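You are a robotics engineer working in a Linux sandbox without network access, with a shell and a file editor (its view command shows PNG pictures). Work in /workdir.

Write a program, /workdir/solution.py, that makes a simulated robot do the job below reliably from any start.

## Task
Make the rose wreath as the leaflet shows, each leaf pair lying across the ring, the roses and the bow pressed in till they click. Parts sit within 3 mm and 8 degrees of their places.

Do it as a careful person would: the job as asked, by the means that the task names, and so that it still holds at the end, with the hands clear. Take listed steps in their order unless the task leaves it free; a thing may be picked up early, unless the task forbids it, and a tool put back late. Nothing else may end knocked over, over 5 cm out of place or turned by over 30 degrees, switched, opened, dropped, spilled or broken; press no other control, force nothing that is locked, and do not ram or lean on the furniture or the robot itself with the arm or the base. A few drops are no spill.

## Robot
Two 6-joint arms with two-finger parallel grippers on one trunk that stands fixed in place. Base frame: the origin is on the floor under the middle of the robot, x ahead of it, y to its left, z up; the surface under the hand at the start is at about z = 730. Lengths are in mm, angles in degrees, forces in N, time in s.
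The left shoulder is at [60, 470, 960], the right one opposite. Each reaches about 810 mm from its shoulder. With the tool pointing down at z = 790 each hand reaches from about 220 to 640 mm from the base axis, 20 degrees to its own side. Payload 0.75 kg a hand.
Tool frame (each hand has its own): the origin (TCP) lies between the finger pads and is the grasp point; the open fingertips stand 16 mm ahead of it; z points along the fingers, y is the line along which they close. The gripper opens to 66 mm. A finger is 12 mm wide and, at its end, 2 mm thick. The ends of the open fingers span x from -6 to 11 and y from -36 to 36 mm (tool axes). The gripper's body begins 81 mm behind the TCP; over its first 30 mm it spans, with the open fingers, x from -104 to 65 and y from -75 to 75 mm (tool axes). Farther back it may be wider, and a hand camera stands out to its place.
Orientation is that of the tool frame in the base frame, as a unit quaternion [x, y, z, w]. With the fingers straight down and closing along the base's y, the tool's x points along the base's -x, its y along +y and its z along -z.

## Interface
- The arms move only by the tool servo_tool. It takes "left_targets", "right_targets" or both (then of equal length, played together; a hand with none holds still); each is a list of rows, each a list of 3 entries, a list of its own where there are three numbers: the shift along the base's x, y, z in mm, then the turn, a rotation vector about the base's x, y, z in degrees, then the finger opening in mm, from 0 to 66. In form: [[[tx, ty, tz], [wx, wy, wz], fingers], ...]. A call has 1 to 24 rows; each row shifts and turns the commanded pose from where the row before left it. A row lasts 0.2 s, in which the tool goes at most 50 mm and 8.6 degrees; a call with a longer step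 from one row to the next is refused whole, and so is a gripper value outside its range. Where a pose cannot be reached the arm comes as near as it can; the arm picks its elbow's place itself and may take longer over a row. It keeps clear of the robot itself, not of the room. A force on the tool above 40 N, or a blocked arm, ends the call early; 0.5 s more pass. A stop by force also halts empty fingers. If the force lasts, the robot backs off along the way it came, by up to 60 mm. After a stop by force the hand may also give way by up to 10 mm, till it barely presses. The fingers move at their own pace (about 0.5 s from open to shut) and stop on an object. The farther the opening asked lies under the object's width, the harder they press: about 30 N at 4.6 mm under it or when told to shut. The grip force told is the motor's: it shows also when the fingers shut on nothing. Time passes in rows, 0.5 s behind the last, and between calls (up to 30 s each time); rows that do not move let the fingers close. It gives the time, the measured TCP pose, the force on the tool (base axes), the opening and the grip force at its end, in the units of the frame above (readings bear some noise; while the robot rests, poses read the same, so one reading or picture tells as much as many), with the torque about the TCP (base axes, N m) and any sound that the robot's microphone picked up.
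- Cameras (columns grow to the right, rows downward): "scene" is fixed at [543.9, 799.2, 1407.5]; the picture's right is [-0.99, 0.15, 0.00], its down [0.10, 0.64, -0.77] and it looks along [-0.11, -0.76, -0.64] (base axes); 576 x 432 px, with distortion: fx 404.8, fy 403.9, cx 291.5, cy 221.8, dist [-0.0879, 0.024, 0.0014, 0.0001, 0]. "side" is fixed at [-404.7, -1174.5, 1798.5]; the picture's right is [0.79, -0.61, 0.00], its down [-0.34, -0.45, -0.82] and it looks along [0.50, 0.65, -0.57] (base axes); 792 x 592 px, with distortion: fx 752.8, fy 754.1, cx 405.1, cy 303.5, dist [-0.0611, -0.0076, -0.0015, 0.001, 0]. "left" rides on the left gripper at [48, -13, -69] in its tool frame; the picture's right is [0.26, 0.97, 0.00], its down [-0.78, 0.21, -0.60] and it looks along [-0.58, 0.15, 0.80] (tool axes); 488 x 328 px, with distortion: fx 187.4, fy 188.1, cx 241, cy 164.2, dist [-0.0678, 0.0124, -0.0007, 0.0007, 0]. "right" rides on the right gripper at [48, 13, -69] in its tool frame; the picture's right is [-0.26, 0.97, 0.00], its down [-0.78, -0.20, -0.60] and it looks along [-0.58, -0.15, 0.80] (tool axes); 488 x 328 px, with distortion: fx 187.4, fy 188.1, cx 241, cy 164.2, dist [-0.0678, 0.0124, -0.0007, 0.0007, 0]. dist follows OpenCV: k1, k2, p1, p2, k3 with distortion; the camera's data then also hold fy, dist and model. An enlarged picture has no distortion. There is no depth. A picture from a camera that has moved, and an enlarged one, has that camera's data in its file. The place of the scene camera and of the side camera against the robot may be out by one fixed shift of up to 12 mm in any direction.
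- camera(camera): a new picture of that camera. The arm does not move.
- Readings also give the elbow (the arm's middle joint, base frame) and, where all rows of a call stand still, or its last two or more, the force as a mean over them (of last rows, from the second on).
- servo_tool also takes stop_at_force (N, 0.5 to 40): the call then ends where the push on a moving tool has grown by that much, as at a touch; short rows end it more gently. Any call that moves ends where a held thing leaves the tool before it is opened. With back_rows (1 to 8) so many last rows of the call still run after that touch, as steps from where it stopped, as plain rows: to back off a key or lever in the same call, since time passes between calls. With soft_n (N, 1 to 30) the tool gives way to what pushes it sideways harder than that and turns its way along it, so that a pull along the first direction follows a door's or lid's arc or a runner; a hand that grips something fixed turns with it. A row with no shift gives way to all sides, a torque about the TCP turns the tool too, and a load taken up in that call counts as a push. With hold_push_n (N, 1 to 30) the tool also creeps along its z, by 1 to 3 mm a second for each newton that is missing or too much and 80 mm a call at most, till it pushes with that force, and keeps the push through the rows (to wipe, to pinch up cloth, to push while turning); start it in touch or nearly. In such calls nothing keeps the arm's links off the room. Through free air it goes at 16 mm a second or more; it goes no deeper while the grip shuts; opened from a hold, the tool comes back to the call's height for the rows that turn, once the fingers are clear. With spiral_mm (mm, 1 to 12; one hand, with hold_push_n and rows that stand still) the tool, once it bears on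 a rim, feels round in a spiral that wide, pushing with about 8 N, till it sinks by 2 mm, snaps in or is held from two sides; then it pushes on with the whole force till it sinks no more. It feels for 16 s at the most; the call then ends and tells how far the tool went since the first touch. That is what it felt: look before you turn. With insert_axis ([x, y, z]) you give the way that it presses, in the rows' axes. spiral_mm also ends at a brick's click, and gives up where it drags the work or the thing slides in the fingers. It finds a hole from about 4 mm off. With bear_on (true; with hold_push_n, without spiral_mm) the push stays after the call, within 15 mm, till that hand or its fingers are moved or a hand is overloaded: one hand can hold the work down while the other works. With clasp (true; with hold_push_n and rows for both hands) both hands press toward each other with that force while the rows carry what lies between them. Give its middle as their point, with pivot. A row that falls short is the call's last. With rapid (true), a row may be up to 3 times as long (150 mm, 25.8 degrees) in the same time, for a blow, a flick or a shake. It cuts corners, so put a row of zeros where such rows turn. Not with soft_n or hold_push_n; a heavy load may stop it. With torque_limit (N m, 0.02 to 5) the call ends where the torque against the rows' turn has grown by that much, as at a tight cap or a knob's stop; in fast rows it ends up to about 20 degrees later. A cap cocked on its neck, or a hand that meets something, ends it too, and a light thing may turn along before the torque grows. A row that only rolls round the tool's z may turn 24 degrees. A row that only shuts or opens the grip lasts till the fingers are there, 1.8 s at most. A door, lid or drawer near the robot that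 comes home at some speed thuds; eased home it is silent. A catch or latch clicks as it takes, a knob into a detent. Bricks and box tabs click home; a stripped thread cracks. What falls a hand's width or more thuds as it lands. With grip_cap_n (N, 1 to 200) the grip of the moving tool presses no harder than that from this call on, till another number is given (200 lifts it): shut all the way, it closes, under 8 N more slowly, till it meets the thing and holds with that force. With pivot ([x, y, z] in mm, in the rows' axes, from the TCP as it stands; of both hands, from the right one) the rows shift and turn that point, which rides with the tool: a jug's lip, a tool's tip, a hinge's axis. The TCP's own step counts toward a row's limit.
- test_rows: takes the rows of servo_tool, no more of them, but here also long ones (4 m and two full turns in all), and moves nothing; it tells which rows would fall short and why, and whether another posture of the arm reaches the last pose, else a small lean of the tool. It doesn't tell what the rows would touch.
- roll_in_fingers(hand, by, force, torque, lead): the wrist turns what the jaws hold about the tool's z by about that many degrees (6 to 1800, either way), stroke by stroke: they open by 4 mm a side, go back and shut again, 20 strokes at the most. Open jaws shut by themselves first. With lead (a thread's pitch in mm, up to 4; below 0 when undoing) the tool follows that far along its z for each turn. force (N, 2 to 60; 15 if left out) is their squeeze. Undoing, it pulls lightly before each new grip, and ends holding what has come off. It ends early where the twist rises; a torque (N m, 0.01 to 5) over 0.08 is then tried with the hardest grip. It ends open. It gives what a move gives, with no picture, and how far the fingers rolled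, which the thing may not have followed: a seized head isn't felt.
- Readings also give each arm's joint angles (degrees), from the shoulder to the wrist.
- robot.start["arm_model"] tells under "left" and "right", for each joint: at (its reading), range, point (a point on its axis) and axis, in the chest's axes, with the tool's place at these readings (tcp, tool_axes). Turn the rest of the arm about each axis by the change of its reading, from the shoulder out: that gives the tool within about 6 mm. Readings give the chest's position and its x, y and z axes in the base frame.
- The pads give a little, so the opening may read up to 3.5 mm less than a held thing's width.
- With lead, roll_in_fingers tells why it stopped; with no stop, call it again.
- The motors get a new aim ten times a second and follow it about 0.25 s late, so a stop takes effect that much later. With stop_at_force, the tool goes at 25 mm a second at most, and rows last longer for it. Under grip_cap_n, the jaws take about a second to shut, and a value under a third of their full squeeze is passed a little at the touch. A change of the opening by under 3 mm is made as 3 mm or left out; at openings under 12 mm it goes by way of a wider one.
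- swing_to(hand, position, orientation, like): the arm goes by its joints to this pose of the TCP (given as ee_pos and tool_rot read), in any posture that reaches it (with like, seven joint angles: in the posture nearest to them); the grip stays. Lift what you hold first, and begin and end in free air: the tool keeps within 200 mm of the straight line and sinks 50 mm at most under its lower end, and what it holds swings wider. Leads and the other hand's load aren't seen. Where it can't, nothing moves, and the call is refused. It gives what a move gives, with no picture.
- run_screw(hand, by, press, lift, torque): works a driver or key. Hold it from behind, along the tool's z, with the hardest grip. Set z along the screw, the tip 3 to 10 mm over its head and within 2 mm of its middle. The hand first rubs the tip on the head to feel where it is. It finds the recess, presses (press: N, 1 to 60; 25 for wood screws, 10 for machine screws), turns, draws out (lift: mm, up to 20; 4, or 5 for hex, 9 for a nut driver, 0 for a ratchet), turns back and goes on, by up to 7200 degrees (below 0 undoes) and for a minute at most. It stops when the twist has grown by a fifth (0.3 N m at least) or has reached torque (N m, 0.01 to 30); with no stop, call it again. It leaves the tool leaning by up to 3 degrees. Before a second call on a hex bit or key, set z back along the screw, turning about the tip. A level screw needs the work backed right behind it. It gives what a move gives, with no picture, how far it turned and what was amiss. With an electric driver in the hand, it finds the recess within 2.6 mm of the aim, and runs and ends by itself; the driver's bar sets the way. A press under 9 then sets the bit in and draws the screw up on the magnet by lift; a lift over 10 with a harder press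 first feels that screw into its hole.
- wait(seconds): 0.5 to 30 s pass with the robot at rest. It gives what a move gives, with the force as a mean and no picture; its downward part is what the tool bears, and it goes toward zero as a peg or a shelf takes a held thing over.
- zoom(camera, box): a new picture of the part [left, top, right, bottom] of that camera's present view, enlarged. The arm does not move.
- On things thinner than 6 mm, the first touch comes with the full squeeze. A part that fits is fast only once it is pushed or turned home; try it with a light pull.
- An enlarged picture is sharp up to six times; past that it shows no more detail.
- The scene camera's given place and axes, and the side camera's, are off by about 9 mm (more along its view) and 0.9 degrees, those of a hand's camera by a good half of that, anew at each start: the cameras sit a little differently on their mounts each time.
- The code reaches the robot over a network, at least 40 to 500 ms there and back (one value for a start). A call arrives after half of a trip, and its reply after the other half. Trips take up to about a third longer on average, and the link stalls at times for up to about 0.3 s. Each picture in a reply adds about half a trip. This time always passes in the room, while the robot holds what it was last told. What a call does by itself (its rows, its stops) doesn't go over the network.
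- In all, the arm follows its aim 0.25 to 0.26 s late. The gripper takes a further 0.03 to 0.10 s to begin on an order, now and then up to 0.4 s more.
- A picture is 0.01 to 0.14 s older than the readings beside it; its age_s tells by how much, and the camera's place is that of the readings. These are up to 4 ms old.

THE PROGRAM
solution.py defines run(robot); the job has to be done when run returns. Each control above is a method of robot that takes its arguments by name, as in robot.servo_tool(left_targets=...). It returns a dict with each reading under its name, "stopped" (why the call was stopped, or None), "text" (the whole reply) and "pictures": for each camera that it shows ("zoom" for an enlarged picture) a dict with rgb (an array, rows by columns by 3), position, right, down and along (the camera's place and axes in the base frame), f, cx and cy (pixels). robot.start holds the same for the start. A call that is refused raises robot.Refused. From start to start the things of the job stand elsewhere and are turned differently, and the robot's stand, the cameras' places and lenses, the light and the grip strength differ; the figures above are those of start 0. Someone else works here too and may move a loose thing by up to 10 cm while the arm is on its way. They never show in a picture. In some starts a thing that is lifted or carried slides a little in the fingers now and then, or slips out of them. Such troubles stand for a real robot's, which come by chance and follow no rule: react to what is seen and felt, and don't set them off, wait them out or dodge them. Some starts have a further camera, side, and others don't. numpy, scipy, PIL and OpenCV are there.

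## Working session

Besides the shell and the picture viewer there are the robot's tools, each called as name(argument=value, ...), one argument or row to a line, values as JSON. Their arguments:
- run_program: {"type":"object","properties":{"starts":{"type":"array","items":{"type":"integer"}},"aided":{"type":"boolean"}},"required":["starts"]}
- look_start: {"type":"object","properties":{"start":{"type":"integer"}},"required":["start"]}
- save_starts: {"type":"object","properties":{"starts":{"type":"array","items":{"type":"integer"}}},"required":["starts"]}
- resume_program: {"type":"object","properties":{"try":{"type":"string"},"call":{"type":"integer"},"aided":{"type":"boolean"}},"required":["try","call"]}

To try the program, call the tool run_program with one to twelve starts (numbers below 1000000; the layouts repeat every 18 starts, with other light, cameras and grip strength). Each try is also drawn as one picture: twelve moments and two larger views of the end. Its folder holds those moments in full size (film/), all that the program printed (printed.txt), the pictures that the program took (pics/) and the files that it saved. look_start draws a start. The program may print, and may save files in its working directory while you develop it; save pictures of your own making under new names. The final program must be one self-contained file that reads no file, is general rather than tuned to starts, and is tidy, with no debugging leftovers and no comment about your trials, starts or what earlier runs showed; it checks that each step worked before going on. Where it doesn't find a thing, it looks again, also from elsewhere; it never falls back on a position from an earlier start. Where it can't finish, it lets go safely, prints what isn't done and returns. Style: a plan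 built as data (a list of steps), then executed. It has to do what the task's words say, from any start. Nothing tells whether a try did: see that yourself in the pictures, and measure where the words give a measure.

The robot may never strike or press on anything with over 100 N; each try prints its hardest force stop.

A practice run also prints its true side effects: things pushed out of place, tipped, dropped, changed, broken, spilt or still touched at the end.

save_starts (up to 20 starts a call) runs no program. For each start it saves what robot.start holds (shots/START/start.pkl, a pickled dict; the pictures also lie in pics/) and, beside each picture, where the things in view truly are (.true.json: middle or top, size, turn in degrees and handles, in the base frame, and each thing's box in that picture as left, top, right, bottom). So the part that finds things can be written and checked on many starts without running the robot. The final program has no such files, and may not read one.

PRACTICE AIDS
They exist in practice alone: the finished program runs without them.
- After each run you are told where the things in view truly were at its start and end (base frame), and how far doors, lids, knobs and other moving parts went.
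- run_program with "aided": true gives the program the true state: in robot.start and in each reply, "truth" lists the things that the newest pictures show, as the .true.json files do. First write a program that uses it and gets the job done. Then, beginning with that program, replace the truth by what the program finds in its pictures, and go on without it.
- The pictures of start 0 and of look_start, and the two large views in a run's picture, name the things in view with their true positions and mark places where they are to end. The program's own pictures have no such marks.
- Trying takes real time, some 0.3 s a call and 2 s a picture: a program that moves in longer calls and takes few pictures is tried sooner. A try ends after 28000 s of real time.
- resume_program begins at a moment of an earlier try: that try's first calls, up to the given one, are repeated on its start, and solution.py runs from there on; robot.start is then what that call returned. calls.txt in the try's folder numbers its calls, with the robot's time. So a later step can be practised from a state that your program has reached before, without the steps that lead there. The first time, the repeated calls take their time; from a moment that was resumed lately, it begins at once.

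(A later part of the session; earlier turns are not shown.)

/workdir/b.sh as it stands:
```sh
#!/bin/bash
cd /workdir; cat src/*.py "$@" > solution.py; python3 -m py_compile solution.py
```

```bash
cd /workdir; cat dev/spy.py dev/trace.py dev/torture.py dev/mc.py dev/mc2.py tmp/t1.py tmp/t3.py dev/s.sh dev/r.sh
```

```text
import pickle, os, time, contextlib, traceback
np.set_printoptions(suppress=True,linewidth=220,precision=1)
TK={'leaf pair':LEAF,'pink rose':PINK_ROSE,'red rose':RED_ROSE,'ribbon bow':BOW}
class G: off=np.zeros(3); robot=None; moves=[]; keep=[]; recs=[]
class Spy:
    def __init__(s,robot): s.r=robot; s.start=robot.start; s.n=0; s.truth=robot.start.get('truth') or []; s.last=None; s.Refused=robot.Refused; G.robot=s; s.t=0
    def __getattr__(s,k):
        def f(**kw):
            r=getattr(s.r,k)(**kw); s.n+=1; s.t=r.get('time_s',s.t)
            if r.get('truth'): s.truth=r['truth']
            if k=='servo_tool':
                s.last=r
                extra=[l for l in r['text'].split('\n') if not l.startswith(('left','right','chest','time_s','truth','stopped in'))]
                if extra or r['stopped']: print('   #',s.n,'stopped:',(r['stopped'] or '')[:110],'|',' / '.join(extra)[:300])
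            return r
        return f
def set_off(ring):
    t=[t for t in (G.robot.start.get('truth') or []) if t['name']=='wreath project board']
    if t: G.off=ring.p-[t[0]['centre'][0]+5,t[0]['centre'][1],752]
def tstr(p):
    ts=[t for t in G.robot.truth if t['name'] in TK]
    if not ts: return ''
    t=min(ts,key=lambda t:np.linalg.norm(np.array(t['centre'])+G.off-p))
    return 'TRUE %s %s yaw %s tilt %s'%(t['name'][:4],np.array(t['centre'])+G.off,t['yaw'],t['tilt'])
def pstr(kind,pose):
    V=kind.mesh.vertices; c=pose.place((V.min(0)+V.max(0))/2)
    return 'tip %s c %s yaw %.1f tilt %.1f '%(pose.p,c,heading(pose.R[:,0]),pose.tilt)+tstr(c)
def overlay(v,pts,mesh,labels):
    im=np.ascontiguousarray(v.rgb[...,::-1]).copy()
    for lab,at,n,f in outline(v,pts,mesh,labels):
        gap,drop=find_edges(v,lab,at,n,3)
        for a,g,d in zip(at,gap,drop): cv2.circle(im,tuple(np.round(a*16).astype(int)),14,(255,255,0) if d>.3 and abs(g)<1.5 else (0,0,255),-1,cv2.LINE_AA,4)
    return im
def dump(v): return dict(gain=v.arm.colour_gain,side=v.arm.side,rgb=v.rgb,f=v.f,centre=v.centre,cam=(v.camera.p,v.camera.R),hidden=v.hidden,opening=v.opening)
_move=Arm.move
def move(self,pose,pace=40.0,floor=None,touching=False):
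    before=(self.command.copy(),self.joints.copy()); n=G.robot.n
    r=_move(self,pose,pace,floor,touching)
    G.moves.append(dict(side=self.side,before=before,goal=self.solve(pose),command=self.command.copy(),joints=self.joints.copy(),way=self.way.copy(),touching=touching,stopped=r,n=G.robot.n,pace=pace,force=self.force))
    return r
Arm.move=move
def spied(body):
    def run(robot):
        t0=time.time()
        with open('log.txt','w',buffering=1) as f, contextlib.redirect_stdout(f):
            try: body(Spy(robot))
            except BaseException: traceback.print_exc(file=f)
            print('END calls',G.robot.n,'robot time',G.robot.t,'real %.0f cpu %.0f'%(time.time()-t0,time.process_time()))
        pickle.dump(G.moves,open('moves.pkl','wb'))
        pickle.dump(G.recs,open('recs.pkl','wb'))
        if G.keep: pickle.dump(G.keep,open('keep.pkl','wb'))
    return run
def wrapf(owner,name,after=None,before=None):
    f=getattr(owner,name) if not isinstance(owner,dict) else owner[name]
    def g(*a,**k):
        if before: before(*a,**k)
        r=f(*a,**k)
        if after: after(r,*a,**k)
        return r
    if isinstance(owner,dict): owner[name]=g
    else: setattr(owner,name,g)
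GL=globals(); PICS=True
def P(*a): print('  #%d'%G.robot.n,*a)
def save(tag,ims):
    if PICS: cv2.imwrite('o%03d_%s.jpg'%(G.robot.n,tag),np.hstack(ims),[cv2.IMWRITE_JPEG_QUALITY,90])
wrapf(Workshop,'find_ring',lambda r,s:(set_off(s.ring),P('ring',s.ring.p,'off',G.off)))
wrapf(Workshop,'survey',lambda r,s:P('survey',[(t.kind.name[:4],t.point[:2].round().tolist(),round(t.share,2)) for t in s.sightings]))
def _rec(r,kind,point,views,ring,seated):
    G.recs.append(dict(n=G.robot.n,kind=kind.name,point=point,views=[dump(v) for v in views],ring=(ring.p,ring.R),seated=[(k.name,p.p,p.R) for k,p in seated],truth=G.robot.truth,off=G.off))
    P('recognise %.2f'%r[1],pstr(kind,r[0]) if r[0] else point)
    if r[1]<0.7: save('rec',[overlay(v,v.camera.local(r[0].place(kind.mesh.vertices)),kind.mesh,kind.colours+(STEM,)) if r[0] else v.rgb[...,::-1] for v in views])
wrapf(GL,'recognise',_rec)
def gstr(g):
    return 'spin %.0f pitch %.0f h %.1f'%(heading(g.R[:,1])-90,np.degrees(np.arctan2(-g.R[2,0],-g.R[2,2])),g.place(PINCH_POINT)[2])
wrapf(Workshop,'choose_route',lambda r,s,kind,pose,holes,stops:P('route %.2f'%r.cost,r.arm.side,'hole',r.place.hole,gstr(r.grasp.closed),'roll %.0f'%np.linalg.norm(turn_of(r.grasp.open.R@r.grasp.closed.R.T)),'picklean %.0f'%(180-(pose@r.grasp.open).tilt),'margins %.0f %.0f'%(r.arm.margin(pose@r.grasp.open),r.arm.margin(r.place.pose@r.grasp.closed)),r.place.pose.p,'tilt %.0f w %.0f'%(r.place.pose.tilt,r.grasp.pinch.width),'TOPPLE'*r.place.topples,'SNATCH %.1f at %s cva %.0f'%(r.grasp.cost,r.grasp.open.place(PINCH_POINT),wrap(heading((pose@r.grasp.open).R[:,1])-heading(pose.axis),180)) if not r.grasp.pinch.heights else ''))
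def _ref(r,kind,pose,views,*a,**k):
    if len(views)==1:
        P('refine %.2f d'%r[1],r[0].place(kind.middle)-pose.place(kind.middle),pstr(kind,r[0])); v=views[0]
        save('ref',[overlay(v,v.camera.local(r[0].place(kind.mesh.vertices)),kind.mesh,kind.colours+(STEM,))])
wrapf(GL,'refine_pose',_ref)
def _fit(r,s,own,side,guess,slack): G.fits=getattr(G,'fits',[])+[r[0]]; G.views=(own,side)
wrapf(Hold,'fit',_fit)
_sight=Hold.sight
def sight(s,side=None,guesses=()):
    G.fits=[]; old=s.held
    try: _sight(s,side,guesses)
    finally:
        own,side=G.views; pts=s.shape(s.held,s.squash); L=s.kind.colours+(STEM,); goal=getattr(G,'goal',None)
        P('sight f',' '.join('%.2f'%f for f in G.fits),'g',s.arm.opening,'sq %.2f'%s.squash,'dheld',s.held.p-old.p,turn_of(s.held.R@old.R.T),'off',s.offset,*(['rel',s.pose.p-goal.p,'rot',turn_of(s.pose.R@goal.R.T),'F',s.arm.force,tstr(s.pose.p+16*UP)[10:]] if side is not None else [pstr(s.kind,s.pose)]))
        ims=[overlay(own,s.arm.mount.local(pts),s.kind.mesh,L)]
        if side is not None:
            im=overlay(side,side.camera.local(s.arm.pose().place(pts)+s.offset),s.kind.mesh,L)
            for q in side.project(goal.p+6.3*circle(16)): cv2.circle(im,tuple(np.round(q*16).astype(int)),12,(255,0,255),-1,cv2.LINE_AA,4)
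            ims.append(im)
        save('sight',ims)
Hold.sight=sight
def _br(s,goal,height,**k):
    if height>6.5 or not hasattr(G,'goal') or np.linalg.norm(goal.p-G.goal.p)>5: G.goal=goal
wrapf(Hold,'bring',lambda r,s,goal,height,**k:P('bring',height,'rel',s.pose.p-goal.p),_br)
def _eye(r,view,hole,search):
    if search in (5,12) and hasattr(G,'goal') and np.linalg.norm(hole-G.goal.p)<1e-6:
        if r is None: P('no eyelet'); save('noeye',[view.rgb[...,::-1]])
        else: G.goal=Pose(view.on_level(r,RING_TOP),G.goal.R); P('eyelet moved',G.goal.p-hole)
wrapf(GL,'find_eyelet',_eye)
def _s0(*a,**k): G.n0=G.robot.n
wrapf(GL,'settle',lambda r,arm,tool,tol,**k:P('settle',tol,'calls',G.robot.n-G.n0,arm.pose().place(FINGERTIP)-tool.place(FINGERTIP)),_s0)
wrapf(GL,'lookout',lambda r,ob,relief,tool,part,point,things:P('lookout',(r@ob.mount).p-point,'margin %.0f'%ob.margin(r)))
wrapf(GL,'press',lambda r,arm,relief,kind,pose,lead:P('PRESS',r,arm.side,'lean %.0f'%(180-arm.pose().tilt),tstr(pose.p+20*UP)))
def _mv(r,s,pose,pace=40,floor=None,touching=False):
    if r: P('move stopped',s.side,r[:100])
wrapf(Arm,'move',_mv)
wrapf(Hold,'twist',lambda r,s,d,sink=0:P('twist %.1f sink %.1f'%(d,sink),s.pose.p,'F',s.arm.force))
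wrapf(Workshop,'put_down',lambda r,s,pose:P('PUTDOWN',pose.p,'tilt %.0f'%pose.tilt))
wrapf(Arm,'bear',lambda r,s,pose,pt,f:P('  bear %d'%-f[2],'at',s.pose().place(pt),'aim',pose.place(pt)[:2],'F',s.force,r or ''))
wrapf(GL,'has_own_colour',lambda r,*a:r or P('WRONG COLOUR'))
wrapf(GL,'way_out',lambda r,*a:r.any() and P('WAYOUT',r))
wrapf(GL,'track_ring',lambda r,arm,ring:P('track',r.p-ring.p,'%.1f'%heading(r.R[:,0])))
def _sp(r,views,ring,seated): G.keep.append(dict(n=G.robot.n,views=[dump(v) for v in views],ring=(ring.p,ring.R),seated=[(k.name,p.p,p.R) for k,p in seated],truth=G.robot.truth,off=G.off))
wrapf(GL,'spot_parts',_sp)
wrapf(Workshop,'topple',lambda r,s,tool:P('TOPPLED g',G.g0),lambda s,tool:setattr(G,'g0',s.hold.arm.opening))
run=spied(run)
G.drops={LEAF:[0,0,0,1,0,1,0,1,0,1],PINK_ROSE:[1,1,0,1,1,0,1,0,1],RED_ROSE:[1,0,1,1],BOW:[1,1,1]}
_seat=Workshop.seat
def seat(s,hole):
    hold=s.hold; todo=G.drops[hold.kind]
    if not todo or not todo.pop(0): return _seat(s,hole)
    if not hasattr(G,'rng'): G.rng=np.random.default_rng(int(abs(s.link.start['left_ee_pos'][0])*10))
    rng=G.rng; sign=-1 if hold.kind is LEAF else 1
    for _ in range(100):
        at=circle(1,rng.uniform(0,360))[0]*125*np.sqrt(rng.random()) if rng.random()<0.5 else np.array([rng.uniform(-130,110),sign*rng.uniform(120,400),0])
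        p=s.ring.place(at); p[2]=787
        _,place=best_place(hold.arm,s.relief(),hold.pinch,hold.held.inverse(),[Place(Pose(p,about_z(a))) for a in range(0,360,20)])
        if place: break
    hold.arm.travel(hold.tool_for(place.pose),pace=25)
    s.hold=None; hold.arm.set_grip(hold.pinch.opening,rows=4)
    print('  setback: DROPPED on purpose at %s'%at[:2].round()); s.recover()
Workshop.seat=seat
exec(open('/workdir/dev/lib.py').read())
import time
st=pickle.load(open('/workdir/shots/0/start.pkl','rb'))
class R: start=st
def shop_at(x,y):
    s=Workshop(R); s.ring=Pose([x,y,752]); return s
def gstr(g):
    return 'spin %.0f pitch %.0f h %.1f'%(heading(g.R[:,1])-90,np.degrees(np.arctan2(-g.R[2,0],-g.R[2,2])),g.place(PINCH_POINT)[2])
def seat_all(s,holes):
    for kind,hs in LEAFLET:
        for h in hs:
            if h in holes: s.seated[h]=kind,s.ring.inverse()@seats(s.ring,kind,h)[0].pose
exec(open('/workdir/dev/mc.py').read())
RESTS={LEAF:[(65,90),(65,90),(65,90),(47,90),(123,90),(95,90),(160,0)],PINK_ROSE:[(55,0),(55,36),(55,18),(165,0)],BOW:[(23,90),(23,90),(41,-7),(41,-173),(67,-90),(180,0)]}
PRE={LEAF:(0,2,4,12),PINK_ROSE:(0,2,4,6,8,10,12,1,9),BOW:(0,1,2,3,4,5,6,8,9,10,11,12,13)}
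def raw_relief(s):
    w=Relief.widen; Relief.widen=lambda self,m:self
    r=s.relief(); Relief.widen=w; return r
def random_case(rng,kind):
    xy=[(469,0),(419,-50),(519,-50),(519,100),(419,100),(519,50),(469,-100)][rng.integers(7)]
    s=shop_at(*xy); seat_all(s,PRE[kind]); raw=raw_relief(s)
    while True:
        y=rng.uniform(-450,130) if kind is LEAF else rng.uniform(-130,450)
        at=s.ring.place([rng.uniform(-170,140),y,-16]); rest=RESTS[kind][rng.integers(len(RESTS[kind]))]
        R=about_z(rng.uniform(0,360))@leaning(*rest); d=circle(1,rng.uniform(0,360))[0]
        for k in range(40):
            p=at+k*1.0*d; l=s.ring.local(p); p[2]=736 if abs(l[1])<402 and -167<l[0]<157 else 730
            pose=resting(kind,p,R)
            if raw.gap(pose.place(kind.mesh.surface))>-0.6: return s,pose,rest,k>0
exec(open('/workdir/dev/mc.py').read())
for k in KINDS: print(k.name,[sum(g.pinch is p for g in grasps(k)) for p in k.pinches],k.crown)
for xy in ((519,-50),(469,-100),(519,100),(419,100)):
  s=shop_at(*xy)
  for kind,holes,pre in ((LEAF,(2,),()),(LEAF,(0,),()),(PINK_ROSE,(1,),(0,2,4,6,8,10,12)),(PINK_ROSE,(13,),(0,2,4,6,8,10,12)),(RED_ROSE,(11,),(0,1,2,4,5,6,8,9,10,12,13)),(BOW,(7,),(0,1,2,3,4,5,6,8,9,10,11,12,13))):
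    s.seated={}; seat_all(s,pre)
    pose=resting(kind,s.ring.place([60,-290,-16] if kind is LEAF else [0,215,-16]),about_z(40)@leaning(*kind.rests[1 if kind is not LEAF else 2]))
    msg=''
    for stops in range(4):
        t=time.time()
        try: r=s.choose_route(kind,pose,holes,stops)
        except Setback as e: msg+=str(e); break
        msg+=' | %.1f %s %s tilt %.0f (%.0fs)'%(r.cost,r.arm.side[0],gstr(r.grasp.closed),r.place.pose.tilt,time.time()-t)
        if r.place.hole is not None:
            a=s.nearer(r.place.pose.p); msg+=' press %.0f'%(180-pressing_pose(a,s.relief(),r.place.pose.place(kind.crown))[0].tilt); break
        pose=r.place.pose
    print(xy,kind.name[:4],holes,msg)
exec(open('/workdir/dev/mc2.py').read())
kind=[LEAF,PINK_ROSE,BOW][int(sys.argv[1])]; rng=np.random.default_rng(1); bad=0; N=120; out=[]
for i in range(N):
    s,pose,rest,touch=random_case(rng,kind)
    picks=ways_to_pick(s.arms,s.relief(),kind,pose)
    if not picks:
        bad+=1; t=time.time(); sn=ways_to_snatch(s.arms,s.relief(),kind,pose)
        d='NONE'
        if sn:
            r=sn[0]; T=pose@r.grasp.open; h=r.grasp.open.local(np.array(kind.handles,float)); k=np.argmin(np.abs(h[:,0]-2)+np.abs(h[:,1])/9)
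            d='%.1f (%.1f) n%d w %.0f lean %.0f depth %.0f handle %d closing-vs-axis %.0f %.1fs'%(r.cost,r.grasp.cost,len(sn),r.grasp.pinch.width,180-T.tilt,h[k,2],k,wrap(heading(T.R[:,1])-heading(pose.axis),180),time.time()-t)
        out.append((rest,s.ring.local(pose.place(kind.middle))[:2].round().tolist(),round(heading(pose.axis)),s.ring.p[:2].tolist(),d))
print(kind.name,'no pick',bad,'of',N,'no snatch',sum(o[-1]=='NONE' for o in out))
for o in [o for o in out if o[-1]=='NONE']+[o for o in out if o[-1]!='NONE'][:12]: print('  ',*o)
#!/bin/bash
# short summary of a log
grep -E 'setback|PRESS|PUTDOWN|stopped: [a-zA-Z]|END|Error|not done|track|move stopped' $1/log.txt | cut -c1-${2:-130}
#!/bin/bash
# recovery story of a log
grep -E "recognise|route|setback|TOPPLED|WAYOUT|WRONG|left out|^set |END|Error|not done|made|heard: [^s]|move stopped" $1/log.txt | sed -E 's/tip \[[^]]*\] c //; s/ +/ /g; s/margins ([-0-9]+ [-0-9]+) \[[^]]*\]/m \1/' | cut -c1-${2:-170}
```

```bash
cd /workdir; cat dev/lib.py; ./b.sh dev/spy.py dev/trace.py dev/torture.py; (time python3 tmp/t1.py) 2>&1 | tail -40
```

```text
import glob,sys,pickle
sys.path.insert(0,'/workdir/dev')
from mont import mont
for f in sorted(glob.glob('/workdir/src/*.py')): exec(compile(open(f).read(),f,'exec'))
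np.set_printoptions(suppress=True,linewidth=200,precision=2)
class FakeArm:
    pass
def mkview(d):
    v=View.__new__(View); v.arm=FakeArm(); v.arm.colour_gain=d['gain']; v.arm.side=d['side']; v.rgb=d['rgb']; v.f=d['f']; v.centre=d['centre']; v.camera=Pose(*d['cam']); v.scores={}; v.finger_mask=d['hidden']; v.opening=d.get('opening',66)
    return v
def overlay(v,pts,mesh,labels,crop=None):
    im=np.ascontiguousarray(v.rgb[...,::-1]).copy()
    for lab,at,n,f in outline(v,pts,mesh,labels):
        gap,drop=find_edges(v,lab,at,n,3)
        for a,g,d in zip(at,gap,drop): cv2.circle(im,tuple(np.round(a*16).astype(int)),14,(255,255,0) if d>.3 and abs(g)<1.5 else (0,0,255),-1,cv2.LINE_AA,4)
    return im
class FakeRobot:
    def __init__(s,start): s.start=start
def views006():
    st,log=pickle.load(open('/workdir/runs/006_start0/log.pkl','rb')); o=pickle.load(open('/workdir/runs/010_start0/out.pkl','rb'))
    arms={}
    for h in ('left','right'):
        a=arms[h]=Arm(FakeRobot(st),h); a.errors,p,R,a.colour_gain=o['cal'][h]; a.mount=Pose(p,R)
    out=[]
    for i,(name,k,r,last,dt) in enumerate(log):
        if name!='zoom': continue
        a=arms[k['camera']]; pic=r['pictures']['zoom']; a.read(last)
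        R=Rotation.from_matrix(np.array([pic[k] for k in ("right","down","along")]).T).as_matrix()
        a.joints=a.backward(Pose(pic['position'],R)@MOUNTS[a.side].inverse()); v=View(a,pic); v.i=i; out.append(v)
    return out,np.array(o['ring'][0])-[469,0,752]
leaf pair [432, 306] [ 0.  0. 33.]
pink rose [290] [ 0.   0.  38.9]
red rose [290] [ 0.   0.  38.9]
bow [260, 288] [ 0.   0.  34.9]
(519, -50) leaf (2,)  | 9.8 r spin -90 pitch 55 h 27.5 tilt 65 (1s) | 3.6 l spin -90 pitch 40 h 27.5 tilt 0 (0s) press 39
(519, -50) leaf (0,)  | 11.4 r spin -75 pitch 48 h 28.5 tilt 0 (1s) | 4.2 r spin -150 pitch 40 h 25.5 tilt 0 (0s) press 45
(519, -50) pink (1,)  | 4.2 l spin -180 pitch 48 h 27.0 tilt 0 (0s) press 48
(519, -50) pink (13,)  | 4.9 l spin -180 pitch 55 h 27.0 tilt 55 (3s) | 1.8 r spin 0 pitch -29 h 27.0 tilt 0 (0s) press 30
(519, -50) red  (11,)  | 4.3 l spin -180 pitch 55 h 27.0 tilt 55 (4s) | 1.3 r spin 0 pitch -29 h 27.0 tilt 0 (0s) press 3
(519, -50) bow (7,)  | 3.8 l spin -180 pitch -22 h 33.0 tilt 0 (0s) press 0
(469, -100) leaf (2,)  | 7.0 r spin -60 pitch 40 h 29.5 tilt 0 (1s) press 27
(469, -100) leaf (0,)  | 3.9 r spin 90 pitch -35 h 26.5 tilt 0 (0s) press 18
(469, -100) pink (1,)  | 3.8 l spin -180 pitch 48 h 27.0 tilt 0 (0s) press 24
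(469, -100) pink (13,)  | 4.2 l spin -180 pitch 55 h 27.0 tilt 55 (4s) | 1.2 r spin 0 pitch -29 h 27.0 tilt 0 (0s) press 9
(469, -100) red  (11,)  | 4.2 l spin -180 pitch 55 h 27.0 tilt 55 (5s) | 1.2 r spin 0 pitch -29 h 27.0 tilt 0 (0s) press 0
(469, -100) bow (7,)  | 4.4 l spin -180 pitch -22 h 33.0 tilt 0 (0s) press 0
(519, 100) leaf (2,)  | 9.2 r spin -255 pitch -50 h 27.5 tilt 0 (1s) | 1.3 l spin -15 pitch -22 h 24.5 tilt 0 (0s) press 9
(519, 100) leaf (0,)  | 10.2 r spin -255 pitch -50 h 27.5 tilt 0 (1s) | 2.3 l spin -15 pitch -29 h 24.5 tilt 0 (0s) press 33
(519, 100) pink (1,)  | 1.3 l spin -180 pitch 30 h 27.0 tilt 0 (0s) press 21
(519, 100) pink (13,)  | 2.8 l spin -180 pitch 40 h 27.0 tilt 0 (0s) press 39
(519, 100) red  (11,)  | 1.8 l spin 0 pitch -35 h 27.0 tilt 0 (0s) press 33
(519, 100) bow (7,)  | 0.8 l spin -180 pitch -6 h 32.0 tilt 0 (0s) press 0
(419, 100) leaf (2,)  | 6.6 r spin -90 pitch 30 h 27.5 tilt 0 (1s) | 0.2 l spin -180 pitch 10 h 24.5 tilt 0 (0s) press 0
(419, 100) leaf (0,)  | 6.7 r spin 90 pitch -35 h 26.5 tilt 0 (1s) | 0.5 l spin -180 pitch -14 h 24.5 tilt 0 (0s) press 6
(419, 100) pink (1,)  | 1.2 l spin 0 pitch -29 h 27.0 tilt 0 (0s) press 0
(419, 100) pink (13,)  | 1.4 l spin 0 pitch -29 h 27.0 tilt 0 (0s) press 12
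(419, 100) red  (11,)  | 1.2 l spin 0 pitch -29 h 27.0 tilt 0 (0s) press 12
(419, 100) bow (7,)  | 0.7 l spin 0 pitch 2 h 31.0 tilt 0 (0s) press 0

real	0m31.346s
user	0m29.856s
sys	0m0.772s
```

```bash
cd /workdir; for i in 0 1 2; do timeout 500 python3 tmp/t3.py $i 2>&1 | head -8; done
```

```text
leaf pair no pick 12 of 120 no snatch 1
   (65, 90) [123.0, -48.0] 149 [519.0, 100.0] NONE
   (65, 90) [-131.0, -3.0] 24 [419.0, -50.0] 3.7 (3.5) n67 w 42 lean 0 depth 11 handle 1 closing-vs-axis 54 1.4s
   (65, 90) [124.0, -95.0] 36 [469.0, 0.0] 4.5 (2.9) n43 w 6 lean 30 depth 14 handle 2 closing-vs-axis -1 1.1s
   (47, 90) [-114.0, -60.0] 37 [519.0, 50.0] 3.6 (3.0) n353 w 22 lean 15 depth 17 handle 0 closing-vs-axis 16 1.3s
   (65, 90) [91.0, 124.0] -97 [469.0, -100.0] 4.7 (3.1) n39 w 3 lean 30 depth 14 handle 2 closing-vs-axis 8 1.2s
   (123, 90) [-88.0, -311.0] 105 [419.0, -50.0] 5.6 (5.5) n18 w 9 lean 0 depth 17 handle 2 closing-vs-axis 3 0.6s
   (123, 90) [49.0, 2.0] -160 [419.0, -50.0] 3.5 (3.0) n116 w 7 lean 15 depth 14 handle 2 closing-vs-axis 10 1.2s
pink rose no pick 49 of 120 no snatch 3
   (55, 0) [148.0, -20.0] 82 [519.0, 100.0] NONE
   (165, 0) [141.0, 29.0] 146 [469.0, 0.0] NONE
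   (55, 18) [-38.0, -35.0] 25 [419.0, 100.0] NONE
   (55, 36) [11.0, 311.0] -44 [519.0, -50.0] 0.4 (0.4) n83 w 38 lean 0 depth 11 handle 0 closing-vs-axis 51 0.3s
   (55, 0) [94.0, 242.0] 33 [519.0, -50.0] 1.1 (0.5) n65 w 36 lean 15 depth 11 handle 0 closing-vs-axis 42 0.3s
   (55, 0) [109.0, -96.0] 130 [519.0, -50.0] 2.4 (1.3) n12 w 33 lean 30 depth 14 handle 0 closing-vs-axis -39 0.2s
   (55, 36) [36.0, 389.0] 133 [419.0, 100.0] 0.7 (0.7) n57 w 36 lean 0 depth 11 handle 0 closing-vs-axis 48 0.3s
bow no pick 24 of 120 no snatch 0
   (67, -90) [-94.0, 314.0] 119 [469.0, 0.0] 4.7 (2.9) n24 w 46 lean 15 depth 17 handle 0 closing-vs-axis 17 0.7s
   (67, -90) [107.0, 150.0] -58 [419.0, 100.0] 0.5 (0.4) n257 w 36 lean 0 depth 11 handle 0 closing-vs-axis 4 0.8s
   (41, -7) [132.0, 96.0] 38 [519.0, 50.0] 3.5 (2.4) n103 w 22 lean 30 depth 11 handle 1 closing-vs-axis -35 0.7s
   (67, -90) [65.0, 443.0] -39 [419.0, 100.0] 0.1 (0.1) n221 w 36 lean 0 depth 11 handle 0 closing-vs-axis 6 0.7s
   (67, -90) [-165.0, 395.0] 90 [519.0, -50.0] -0.1 (-0.1) n192 w 36 lean 0 depth 11 handle 0 closing-vs-axis 3 0.7s
   (67, -90) [-149.0, 30.0] -36 [419.0, 100.0] 0.7 (0.5) n51 w 37 lean 0 depth 14 handle 0 closing-vs-axis -9 1.5s
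   (67, -90) [-145.0, -118.0] 168 [519.0, 50.0] 0.2 (0.2) n435 w 35 lean 0 depth 11 handle 0 closing-vs-axis 2 1.3s
```

```bash
cd /workdir; ./b.sh dev/spy.py dev/trace.py
```

```text
(no output)
```

run_program(
  starts=[18,21,26,27,29,31,32,34,35],
  aided=true,
)

```text
start 18: the program ran to its end; ended at 1745 s after 1060 calls; force stops 0; side effects: none; picture: runs/033_start18/film.png
truly, at the start (base frame, mm): leaf pair middle [381.0, -189.0, 745.0], turned 33.0 degrees; leaf pair middle [593.0, -223.0, 752.0], turned 122.0 degrees; leaf pair middle [473.0, -225.0, 755.0], turned -90.0 degrees; leaf pair middle [535.0, -225.0, 755.0], turned -90.0 degrees; leaf pair middle [378.0, -376.0, 752.0], turned 96.0 degrees; leaf pair middle [496.0, -418.0, 746.0], turned -13.0 degrees; leaf pair middle [548.0, -360.0, 752.0], turned 12.0 degrees; ribbon bow middle [541.0, 198.0, 747.0], turned 152.0 degrees; pink rose middle [364.0, 354.0, 759.0], turned -90.0 degrees; red rose middle [578.0, 372.0, 756.0], turned -16.0 degrees; pink rose middle [499.0, 443.0, 750.0], turned -116.0 degrees; pink rose middle [364.0, 274.0, 759.0], turned -90.0 degrees; red rose middle [401.0, 448.0, 750.0], turned 36.0 degrees; pink rose middle [578.0, 275.0, 756.0], turned 130.0 degrees; wreath ring middle [483.0, 0.0, 744.0], turned -90.0 degrees; wreath project board middle [464.0, 0.0, 741.0], turned -90.0 degrees
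truly, at the end (base frame, mm): leaf pair middle [529.0, -78.0, 755.0], turned -52.0 degrees; leaf pair middle [379.0, 45.0, 755.0], turned 154.0 degrees; leaf pair middle [568.0, 0.0, 755.0], turned -180.0 degrees; leaf pair middle [447.0, 99.0, 755.0], turned -76.0 degrees; leaf pair middle [378.0, -42.0, 755.0], turned 25.0 degrees; leaf pair middle [532.0, 79.0, 755.0], turned 52.0 degrees; leaf pair middle [445.0, -97.0, 755.0], turned -103.0 degrees; ribbon bow middle [354.0, 2.0, 757.0], turned -90.0 degrees; pink rose middle [405.0, -76.0, 759.0], turned 28.0 degrees; red rose middle [492.0, 99.0, 759.0], turned 87.0 degrees; pink rose middle [406.0, 80.0, 759.0], turned 167.0 degrees; pink rose middle [558.0, -44.0, 759.0], turned 0.0 degrees; red rose middle [489.0, -97.0, 759.0], turned -167.0 degrees; pink rose middle [559.0, 44.0, 759.0], turned 63.0 degrees

start 21: the program ran to its end; ended at 1622 s after 873 calls; force stops 0; side effects: none; picture: runs/033_start21/film.png
truly, at the start (base frame, mm): leaf pair middle [309.0, -333.0, 743.0], turned 79.0 degrees; leaf pair middle [411.0, -225.0, 755.0], turned -90.0 degrees; leaf pair middle [381.0, -449.0, 746.0], turned 63.0 degrees; leaf pair middle [561.0, -278.0, 752.0], turned 78.0 degrees; leaf pair middle [349.0, -340.0, 755.0], turned -90.0 degrees; leaf pair middle [411.0, -340.0, 755.0], turned -90.0 degrees; leaf pair middle [465.0, -419.0, 746.0], turned 79.0 degrees; ribbon bow middle [350.0, 200.0, 756.0], turned -90.0 degrees; pink rose middle [415.0, 394.0, 756.0], turned -36.0 degrees; red rose middle [585.0, 356.0, 756.0], turned -163.0 degrees; pink rose middle [585.0, 442.0, 750.0], turned -31.0 degrees; pink rose middle [485.0, 433.0, 750.0], turned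 177.0 degrees; red rose middle [449.0, 274.0, 759.0], turned -90.0 degrees; pink rose middle [588.0, 272.0, 756.0], turned -147.0 degrees; wreath ring middle [483.0, 0.0, 744.0], turned -90.0 degrees; wreath project board middle [464.0, 0.0, 741.0], turned -90.0 degrees
truly, at the end (base frame, mm): leaf pair middle [453.0, -99.0, 755.0], turned 78.0 degrees; leaf pair middle [569.0, 6.0, 755.0], turned -176.0 degrees; leaf pair middle [527.0, 83.0, 755.0], turned 50.0 degrees; leaf pair middle [442.0, 96.0, 755.0], turned 105.0 degrees; leaf pair middle [377.0, 37.0, 755.0], turned 158.0 degrees; leaf pair middle [537.0, -75.0, 755.0], turned 130.0 degrees; leaf pair middle [383.0, -49.0, 755.0], turned 27.0 degrees; ribbon bow middle [356.0, -6.0, 757.0], turned -90.0 degrees; pink rose middle [413.0, -81.0, 759.0], turned 29.0 degrees; red rose middle [498.0, -95.0, 759.0], turned 85.0 degrees; pink rose middle [563.0, -38.0, 759.0], turned -13.0 degrees; pink rose middle [403.0, 74.0, 759.0], turned -89.0 degrees; red rose middle [486.0, 99.0, 759.0], turned 19.0 degrees; pink rose middle [556.0, 49.0, 759.0], turned 121.0 degrees

start 26: the program ran to its end; ended at 1545 s after 892 calls; force stops 0; side effects: none; picture: runs/033_start26/film.png
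truly, at the start (base frame, mm): leaf pair middle [286.0, -309.0, 739.0], turned -93.0 degrees; leaf pair middle [470.0, -192.0, 745.0], turned 162.0 degrees; leaf pair middle [593.0, -314.0, 752.0], turned 103.0 degrees; leaf pair middle [535.0, -225.0, 755.0], turned -90.0 degrees; leaf pair middle [352.0, -438.0, 746.0], turned 24.0 degrees; leaf pair middle [487.0, -309.0, 745.0], turned 147.0 degrees; leaf pair middle [529.0, -397.0, 743.0], turned -156.0 degrees; ribbon bow middle [418.0, 172.0, 747.0], turned 180.0 degrees; pink rose middle [364.0, 355.0, 759.0], turned -90.0 degrees; red rose middle [444.0, 415.0, 750.0], turned 172.0 degrees; pink rose middle [523.0, 439.0, 750.0], turned 13.0 degrees; pink rose middle [372.0, 433.0, 750.0], turned -99.0 degrees; red rose middle [449.0, 275.0, 759.0], turned -90.0 degrees; pink rose middle [587.0, 317.0, 756.0], turned 90.0 degrees; wreath ring middle [483.0, 0.0, 744.0], turned -90.0 degrees; wreath project board middle [464.0, 0.0, 741.0], turned -90.0 degrees
truly, at the end (base frame, mm): leaf pair middle [379.0, -42.0, 755.0], turned -155.0 degrees; leaf pair middle [446.0, -96.0, 755.0], turned 77.0 degrees; leaf pair middle [448.0, 98.0, 755.0], turned 102.0 degrees; leaf pair middle [569.0, -1.0, 755.0], turned 2.0 degrees; leaf pair middle [533.0, 78.0, 755.0], turned 53.0 degrees; leaf pair middle [530.0, -78.0, 755.0], turned 125.0 degrees; leaf pair middle [380.0, 45.0, 755.0], turned 155.0 degrees; ribbon bow middle [355.0, 2.0, 757.0], turned -90.0 degrees; pink rose middle [406.0, -77.0, 759.0], turned 159.0 degrees; red rose middle [491.0, -97.0, 759.0], turned 15.0 degrees; pink rose middle [407.0, 80.0, 759.0], turned 117.0 degrees; pink rose middle [559.0, -44.0, 759.0], turned -53.0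 degrees; red rose middle [493.0, 98.0, 759.0], turned 18.0 degrees; pink rose middle [560.0, 44.0, 759.0], turned 16.0 degrees

start 27: the program ran to its end; ended at 1835 s after 976 calls; force stops 0; side effects: none; picture: runs/033_start27/film.png
truly, at the start (base frame, mm): leaf pair middle [598.0, -254.0, 752.0], turned -174.0 degrees; leaf pair middle [411.0, -225.0, 755.0], turned -90.0 degrees; leaf pair middle [324.0, -206.0, 752.0], turned 89.0 degrees; leaf pair middle [558.0, -341.0, 752.0], turned -65.0 degrees; leaf pair middle [349.0, -340.0, 755.0], turned -90.0 degrees; leaf pair middle [425.0, -375.0, 745.0], turned 34.0 degrees; leaf pair middle [500.0, -280.0, 752.0], turned 83.0 degrees; ribbon bow middle [417.0, 181.0, 747.0], turned 104.0 degrees; pink rose middle [364.0, 354.0, 759.0], turned -90.0 degrees; red rose middle [405.0, 439.0, 750.0], turned -73.0 degrees; pink rose middle [528.0, 417.0, 750.0], turned 9.0 degrees; pink rose middle [364.0, 274.0, 759.0], turned -90.0 degrees; red rose middle [449.0, 274.0, 759.0], turned -90.0 degrees; pink rose middle [534.0, 274.0, 759.0], turned -90.0 degrees; wreath ring middle [483.0, 0.0, 744.0], turned -90.0 degrees; wreath project board middle [464.0, 0.0, 741.0], turned -90.0 degrees
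truly, at the end (base frame, mm): leaf pair middle [376.0, 39.0, 755.0], turned 159.0 degrees; leaf pair middle [569.0, 6.0, 755.0], turned 6.0 degrees; leaf pair middle [441.0, 97.0, 755.0], turned -73.0 degrees; leaf pair middle [453.0, -98.0, 755.0], turned 80.0 degrees; leaf pair middle [382.0, -48.0, 755.0], turned 27.0 degrees; leaf pair middle [527.0, 82.0, 755.0], turned -128.0 degrees; leaf pair middle [536.0, -74.0, 755.0], turned -50.0 degrees; ribbon bow middle [355.0, -4.0, 757.0], turned -91.0 degrees; pink rose middle [402.0, 76.0, 759.0], turned 87.0 degrees; red rose middle [497.0, -95.0, 759.0], turned -18.0 degrees; pink rose middle [561.0, -37.0, 759.0], turned 77.0 degrees; pink rose middle [411.0, -80.0, 759.0], turned 30.0 degrees; red rose middle [485.0, 100.0, 759.0], turned 90.0 degrees; pink rose middle [557.0, 49.0, 759.0], turned -23.0 degrees

start 29: the program ran to its end; ended at 1902 s after 1005 calls; force stops 0; side effects: none; picture: runs/033_start29/film.png
truly, at the start (base frame, mm): leaf pair middle [286.0, -242.0, 752.0], turned 161.0 degrees; leaf pair middle [361.0, -175.0, 755.0], turned -90.0 degrees; leaf pair middle [565.0, -202.0, 752.0], turned 17.0 degrees; leaf pair middle [529.0, -275.0, 752.0], turned 32.0 degrees; leaf pair middle [303.0, -322.0, 752.0], turned 67.0 degrees; leaf pair middle [361.0, -290.0, 755.0], turned -90.0 degrees; leaf pair middle [433.0, -326.0, 752.0], turned 174.0 degrees; ribbon bow middle [349.0, 234.0, 753.0], turned -88.0 degrees; pink rose middle [376.0, 496.0, 750.0], turned 165.0 degrees; red rose middle [399.0, 404.0, 759.0], turned -90.0 degrees; pink rose middle [542.0, 426.0, 756.0], turned -156.0 degrees; pink rose middle [314.0, 324.0, 759.0], turned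 -90.0 degrees; red rose middle [514.0, 500.0, 750.0], turned 28.0 degrees; pink rose middle [484.0, 324.0, 759.0], turned -90.0 degrees; wreath ring middle [433.0, 50.0, 744.0], turned -90.0 degrees; wreath project board middle [414.0, 50.0, 741.0], turned -90.0 degrees
truly, at the end (base frame, mm): leaf pair middle [480.0, -31.0, 755.0], turned -50.0 degrees; leaf pair middle [519.0, 47.0, 755.0], turned -1.0 degrees; leaf pair middle [330.0, 93.0, 755.0], turned -25.0 degrees; leaf pair middle [329.0, 6.0, 755.0], turned 26.0 degrees; leaf pair middle [398.0, 147.0, 755.0], turned -78.0 degrees; leaf pair middle [395.0, -49.0, 755.0], turned 77.0 degrees; leaf pair middle [483.0, 126.0, 755.0], turned -130.0 degrees; ribbon bow middle [305.0, 50.0, 757.0], turned -90.0 degrees; pink rose middle [359.0, 127.0, 759.0], turned -26.0 degrees; red rose middle [441.0, -50.0, 759.0], turned -32.0 degrees; pink rose middle [356.0, -29.0, 759.0], turned -16.0 degrees; pink rose middle [510.0, 91.0, 759.0], turned 38.0 degrees; red rose middle [443.0, 145.0, 759.0], turned -68.0 degrees; pink rose middle [509.0, 4.0, 759.0], turned -4.0 degrees

start 31: the program ran to its end; ended at 1527 s after 857 calls; force stops 0; side effects: none; picture: runs/033_start31/film.png
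truly, at the start (base frame, mm): leaf pair middle [295.0, -274.0, 746.0], turned -89.0 degrees; leaf pair middle [429.0, -198.0, 748.0], turned 119.0 degrees; leaf pair middle [473.0, -225.0, 755.0], turned -90.0 degrees; leaf pair middle [573.0, -220.0, 745.0], turned 67.0 degrees; leaf pair middle [349.0, -340.0, 755.0], turned -90.0 degrees; leaf pair middle [411.0, -340.0, 755.0], turned -90.0 degrees; leaf pair middle [516.0, -388.0, 752.0], turned 29.0 degrees; ribbon bow middle [343.0, 174.0, 753.0], turned -173.0 degrees; pink rose middle [585.0, 420.0, 750.0], turned 133.0 degrees; red rose middle [510.0, 438.0, 750.0], turned 41.0 degrees; pink rose middle [423.0, 415.0, 750.0], turned 178.0 degrees; pink rose middle [345.0, 309.0, 756.0], turned -12.0 degrees; red rose middle [563.0, 307.0, 756.0], turned -154.0 degrees; pink rose middle [347.0, 415.0, 750.0], turned -86.0 degrees; wreath ring middle [483.0, 0.0, 744.0], turned -90.0 degrees; wreath project board middle [464.0, 0.0, 741.0], turned -90.0 degrees
truly, at the end (base frame, mm): leaf pair middle [531.0, -77.0, 755.0], turned 131.0 degrees; leaf pair middle [443.0, 97.0, 755.0], turned 107.0 degrees; leaf pair middle [568.0, 2.0, 755.0], turned -178.0 degrees; leaf pair middle [447.0, -98.0, 755.0], turned 80.0 degrees; leaf pair middle [379.0, -46.0, 755.0], turned 26.0 degrees; leaf pair middle [377.0, 41.0, 755.0], turned 156.0 degrees; leaf pair middle [528.0, 80.0, 755.0], turned 54.0 degrees; ribbon bow middle [354.0, -2.0, 757.0], turned -90.0 degrees; pink rose middle [558.0, -41.0, 759.0], turned 161.0 degrees; red rose middle [493.0, -97.0, 759.0], turned 21.0 degrees; pink rose middle [408.0, -80.0, 759.0], turned -34.0 degrees; pink rose middle [556.0, 45.0, 759.0], turned 161.0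 degrees; red rose middle [487.0, 98.0, 759.0], turned 99.0 degrees; pink rose middle [404.0, 77.0, 759.0], turned 54.0 degrees
truly, parts that move: pink box left lid wing turns from 90 (shut) to 0 (open) degrees: 0 at the start, 0 to 0 on the way, 0 at the end

start 32: the program ran to its end; ended at 1688 s after 924 calls; force stops 0; side effects: none; picture: runs/033_start32/film.png
truly, at the start (base frame, mm): leaf pair middle [362.0, -158.0, 744.0], turned -111.0 degrees; leaf pair middle [461.0, -175.0, 755.0], turned -90.0 degrees; leaf pair middle [391.0, -341.0, 752.0], turned -124.0 degrees; leaf pair middle [649.0, -243.0, 752.0], turned 115.0 degrees; leaf pair middle [573.0, -281.0, 752.0], turned 62.0 degrees; leaf pair middle [461.0, -290.0, 755.0], turned -90.0 degrees; leaf pair middle [505.0, -389.0, 746.0], turned -6.0 degrees; ribbon bow middle [538.0, 240.0, 747.0], turned -134.0 degrees; pink rose middle [414.0, 404.0, 759.0], turned -90.0 degrees; red rose middle [579.0, 496.0, 750.0], turned -45.0 degrees; pink rose middle [644.0, 385.0, 756.0], turned -64.0 degrees; pink rose middle [414.0, 324.0, 759.0], turned -90.0 degrees; red rose middle [556.0, 369.0, 756.0], turned -89.0 degrees; pink rose middle [481.0, 499.0, 750.0], turned 31.0 degrees; wreath ring middle [533.0, 50.0, 744.0], turned -90.0 degrees; wreath project board middle [514.0, 50.0, 741.0], turned -90.0 degrees
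truly, at the end (base frame, mm): leaf pair middle [498.0, -48.0, 755.0], turned 77.0 degrees; leaf pair middle [583.0, -28.0, 755.0], turned -51.0 degrees; leaf pair middle [619.0, 52.0, 755.0], turned 178.0 degrees; leaf pair middle [429.0, 91.0, 755.0], turned 155.0 degrees; leaf pair middle [430.0, 4.0, 755.0], turned 26.0 degrees; leaf pair middle [580.0, 129.0, 755.0], turned -130.0 degrees; leaf pair middle [496.0, 147.0, 755.0], turned -76.0 degrees; ribbon bow middle [405.0, 48.0, 757.0], turned -90.0 degrees; pink rose middle [456.0, 127.0, 759.0], turned 54.0 degrees; red rose middle [544.0, -48.0, 759.0], turned -55.0 degrees; pink rose middle [458.0, -30.0, 759.0], turned -134.0 degrees; pink rose middle [609.0, 95.0, 759.0], turned 24.0 degrees; red rose middle [541.0, 147.0, 759.0], turned -30.0 degrees; pink rose middle [610.0, 8.0, 759.0], turned 90.0 degrees

start 34: the program ran to its end; ended at 1529 s after 843 calls; force stops 0; side effects: none; picture: runs/033_start34/film.png
truly, at the start (base frame, mm): leaf pair middle [355.0, -274.0, 752.0], turned 93.0 degrees; leaf pair middle [461.0, -175.0, 755.0], turned -90.0 degrees; leaf pair middle [548.0, -148.0, 752.0], turned -66.0 degrees; leaf pair middle [620.0, -293.0, 752.0], turned -60.0 degrees; leaf pair middle [399.0, -290.0, 755.0], turned -90.0 degrees; leaf pair middle [461.0, -290.0, 755.0], turned -90.0 degrees; leaf pair middle [553.0, -389.0, 746.0], turned -30.0 degrees; ribbon bow middle [464.0, 231.0, 747.0], turned -81.0 degrees; pink rose middle [414.0, 404.0, 759.0], turned -90.0 degrees; red rose middle [499.0, 404.0, 759.0], turned -90.0 degrees; pink rose middle [637.0, 433.0, 756.0], turned -41.0 degrees; pink rose middle [414.0, 324.0, 759.0], turned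 -90.0 degrees; red rose middle [542.0, 497.0, 750.0], turned -76.0 degrees; pink rose middle [416.0, 492.0, 750.0], turned -56.0 degrees; wreath ring middle [533.0, 50.0, 744.0], turned -90.0 degrees; wreath project board middle [514.0, 50.0, 741.0], turned -90.0 degrees
truly, at the end (base frame, mm): leaf pair middle [618.0, 51.0, 755.0], turned 179.0 degrees; leaf pair middle [428.0, 92.0, 755.0], turned -27.0 degrees; leaf pair middle [581.0, -28.0, 755.0], turned -51.0 degrees; leaf pair middle [428.0, 6.0, 755.0], turned 28.0 degrees; leaf pair middle [579.0, 128.0, 755.0], turned -129.0 degrees; leaf pair middle [497.0, -48.0, 755.0], turned 76.0 degrees; leaf pair middle [495.0, 147.0, 755.0], turned 102.0 degrees; ribbon bow middle [404.0, 49.0, 757.0], turned -90.0 degrees; pink rose middle [457.0, -28.0, 759.0], turned 37.0 degrees; red rose middle [540.0, 148.0, 759.0], turned -15.0 degrees; pink rose middle [454.0, 128.0, 759.0], turned 121.0 degrees; pink rose middle [607.0, 95.0, 759.0], turned 89.0 degrees; red rose middle [540.0, -47.0, 759.0], turned 160.0 degrees; pink rose middle [609.0, 8.0, 759.0], turned 19.0 degrees

start 35: the program ran to its end; ended at 1737 s after 1050 calls; force stops 0; side effects: none; picture: runs/033_start35/film.png
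truly, at the start (base frame, mm): leaf pair middle [314.0, -216.0, 752.0], turned 57.0 degrees; leaf pair middle [607.0, -298.0, 752.0], turned 62.0 degrees; leaf pair middle [473.0, -225.0, 755.0], turned -90.0 degrees; leaf pair middle [535.0, -225.0, 755.0], turned -90.0 degrees; leaf pair middle [404.0, -431.0, 746.0], turned -56.0 degrees; leaf pair middle [439.0, -306.0, 745.0], turned -14.0 degrees; leaf pair middle [495.0, -418.0, 739.0], turned 161.0 degrees; ribbon bow middle [365.0, 183.0, 753.0], turned -141.0 degrees; pink rose middle [364.0, 355.0, 759.0], turned -90.0 degrees; red rose middle [525.0, 424.0, 750.0], turned -63.0 degrees; pink rose middle [368.0, 448.0, 750.0], turned -35.0 degrees; pink rose middle [364.0, 275.0, 759.0], turned -90.0 degrees; red rose middle [444.0, 432.0, 750.0], turned -167.0 degrees; pink rose middle [575.0, 340.0, 756.0], turned -177.0 degrees; wreath project board middle [464.0, 0.0, 741.0], turned -90.0 degrees; wreath ring middle [483.0, 0.0, 744.0], turned -90.0 degrees
truly, at the end (base frame, mm): leaf pair middle [546.0, -69.0, 755.0], turned -46.0 degrees; leaf pair middle [465.0, -98.0, 755.0], turned 82.0 degrees; leaf pair middle [574.0, 14.0, 755.0], turned -175.0 degrees; leaf pair middle [440.0, 95.0, 755.0], turned -70.0 degrees; leaf pair middle [526.0, 87.0, 755.0], turned -124.0 degrees; leaf pair middle [380.0, 33.0, 755.0], turned -19.0 degrees; leaf pair middle [391.0, -53.0, 755.0], turned 31.0 degrees; ribbon bow middle [361.0, -13.0, 757.0], turned -84.0 degrees; pink rose middle [403.0, 72.0, 759.0], turned 28.0 degrees; red rose middle [485.0, 101.0, 759.0], turned 16.0 degrees; pink rose middle [568.0, -30.0, 759.0], turned 132.0 degrees; pink rose middle [423.0, -83.0, 759.0], turned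 27.0 degrees; red rose middle [509.0, -92.0, 759.0], turned 22.0 degrees; pink rose middle [558.0, 55.0, 759.0], turned -125.0 degrees
```

```bash
cd /workdir; ls runs/033_start35 | grep -v '^o[0-9]' ; cat runs/033_start35/printed.txt | head; for d in runs/033_start*; do echo == $d; grep -E 'setback|END|Error|not done|made|track|move stopped|WAYOUT|TOPPL|stopped: [a-zA-Z]' $d/log.txt | cut -c1-170; done
```

```text
calls.txt
film
film.png
keep.pkl
log.txt
moves.pkl
pics
printed.txt
recs.pkl
solution.py
== runs/033_start18
   # 424 stopped: stopped in row 10 (left hand): the held thing left the tool; the commanded pose is now the measured one | 
  #424 move stopped left stopped in row 10 (left hand): the held thing left the tool; the commanded pose is now the measured 
  setback: the left arm did not get there: stopped in row 10 (left hand): the held thing left the tool; the commanded pose is now the measured one
  #431 track [0. 0. 0.] 0.0
  #452 route 1.38 left hole None spin -133 pitch 50 h 26.9 roll 0 picklean 0 margins 20 11 [ 334.6 -105.2  738.8] tilt 33 w 40 TOPPLE SNATCH 0.1 at [-1.3  1.2 26.9] cva -
  #472 TOPPLED g 22.9
  setback: the pink rose got away from the closing fingers
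  #663 track [0. 0. 0.] 0.0
  #823 move stopped left out of reach
  setback: the red rose could not be brought to its place: out of reach
  #830 TOPPLED g 25.2
  #842 track [0. 0. 0.] 0.0
the wreath is made
END calls 1060 robot time 1744.5 real 1049 cpu 95
== runs/033_start21
the wreath is made
END calls 873 robot time 1621.4 real 1019 cpu 78
== runs/033_start26
  #232 route 2.19 right hole None spin 90 pitch -70 h 29.5 roll 0 picklean 4 margins 23 27 [ 342.6 -125.6  739.2] tilt 55 w 13 TOPPLE 
  #249 TOPPLED g 6.1
  setback: the leaf pair got away from the closing fingers
  #383 track [0. 0. 0.] 0.0
the wreath is made
END calls 892 robot time 1544.9 real 974 cpu 82
== runs/033_start27
  setback: the leaf pair is no longer where it was seen
  #185 track [0. 0. 0.] 0.0
  #702 move stopped left out of reach
  setback: the pink rose could not be brought to its place: out of reach
  #711 TOPPLED g 42.7
  #723 track [0. 0. 0.] 0.0
the wreath is made
END calls 976 robot time 1834.5 real 1144 cpu 91
== runs/033_start29
  #309 move stopped right out of reach
  setback: the leaf pair could not be brought to its place: out of reach
  #318 TOPPLED g 7.0
  #323 track [0. 0. 0.] 0.0
  setback: the leaf pair is not in the fingers as it should be
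  #362 TOPPLED g 6.7
  #367 track [0. 0. 0.] 0.0
  setback: the red rose is no longer where it was set
  #865 track [0. 0. 0.] 0.0
the wreath is made
END calls 1005 robot time 1901.8 real 1119 cpu 81
== runs/033_start31
the wreath is made
END calls 857 robot time 1526.7 real 999 cpu 80
== runs/033_start32
  setback: there is no leaf pair where one was expected
  #395 track [0. 0. 0.] 0.0
  #415 route 5.38 right hole None spin -240 pitch -90 h 4.0 roll 0 picklean 43 margins 20 28 [356.3 -85.4 746.2] tilt 60 w 6 TOPPLE 
  #432 TOPPLED g 2.4
the wreath is made
END calls 924 robot time 1687.9 real 1083 cpu 93
== runs/033_start34
the wreath is made
END calls 843 robot time 1529.0 real 929 cpu 81
== runs/033_start35
  setback: the leaf pair is not in the fingers as it should be
  #145 track [0. 0. 0.] 0.0
  setback: the leaf pair is not in hole 0
  #210 track [0. 0. 0.] 0.0
  setback: the leaf pair is not in hole 0
  #257 track [4.  2.9 0. ] 5.9
  setback: the pink rose is no longer where it was seen
  #802 track [0. 0. 0.] 5.9
the wreath is made
END calls 1050 robot time 1737.5 real 1214 cpu 94
```

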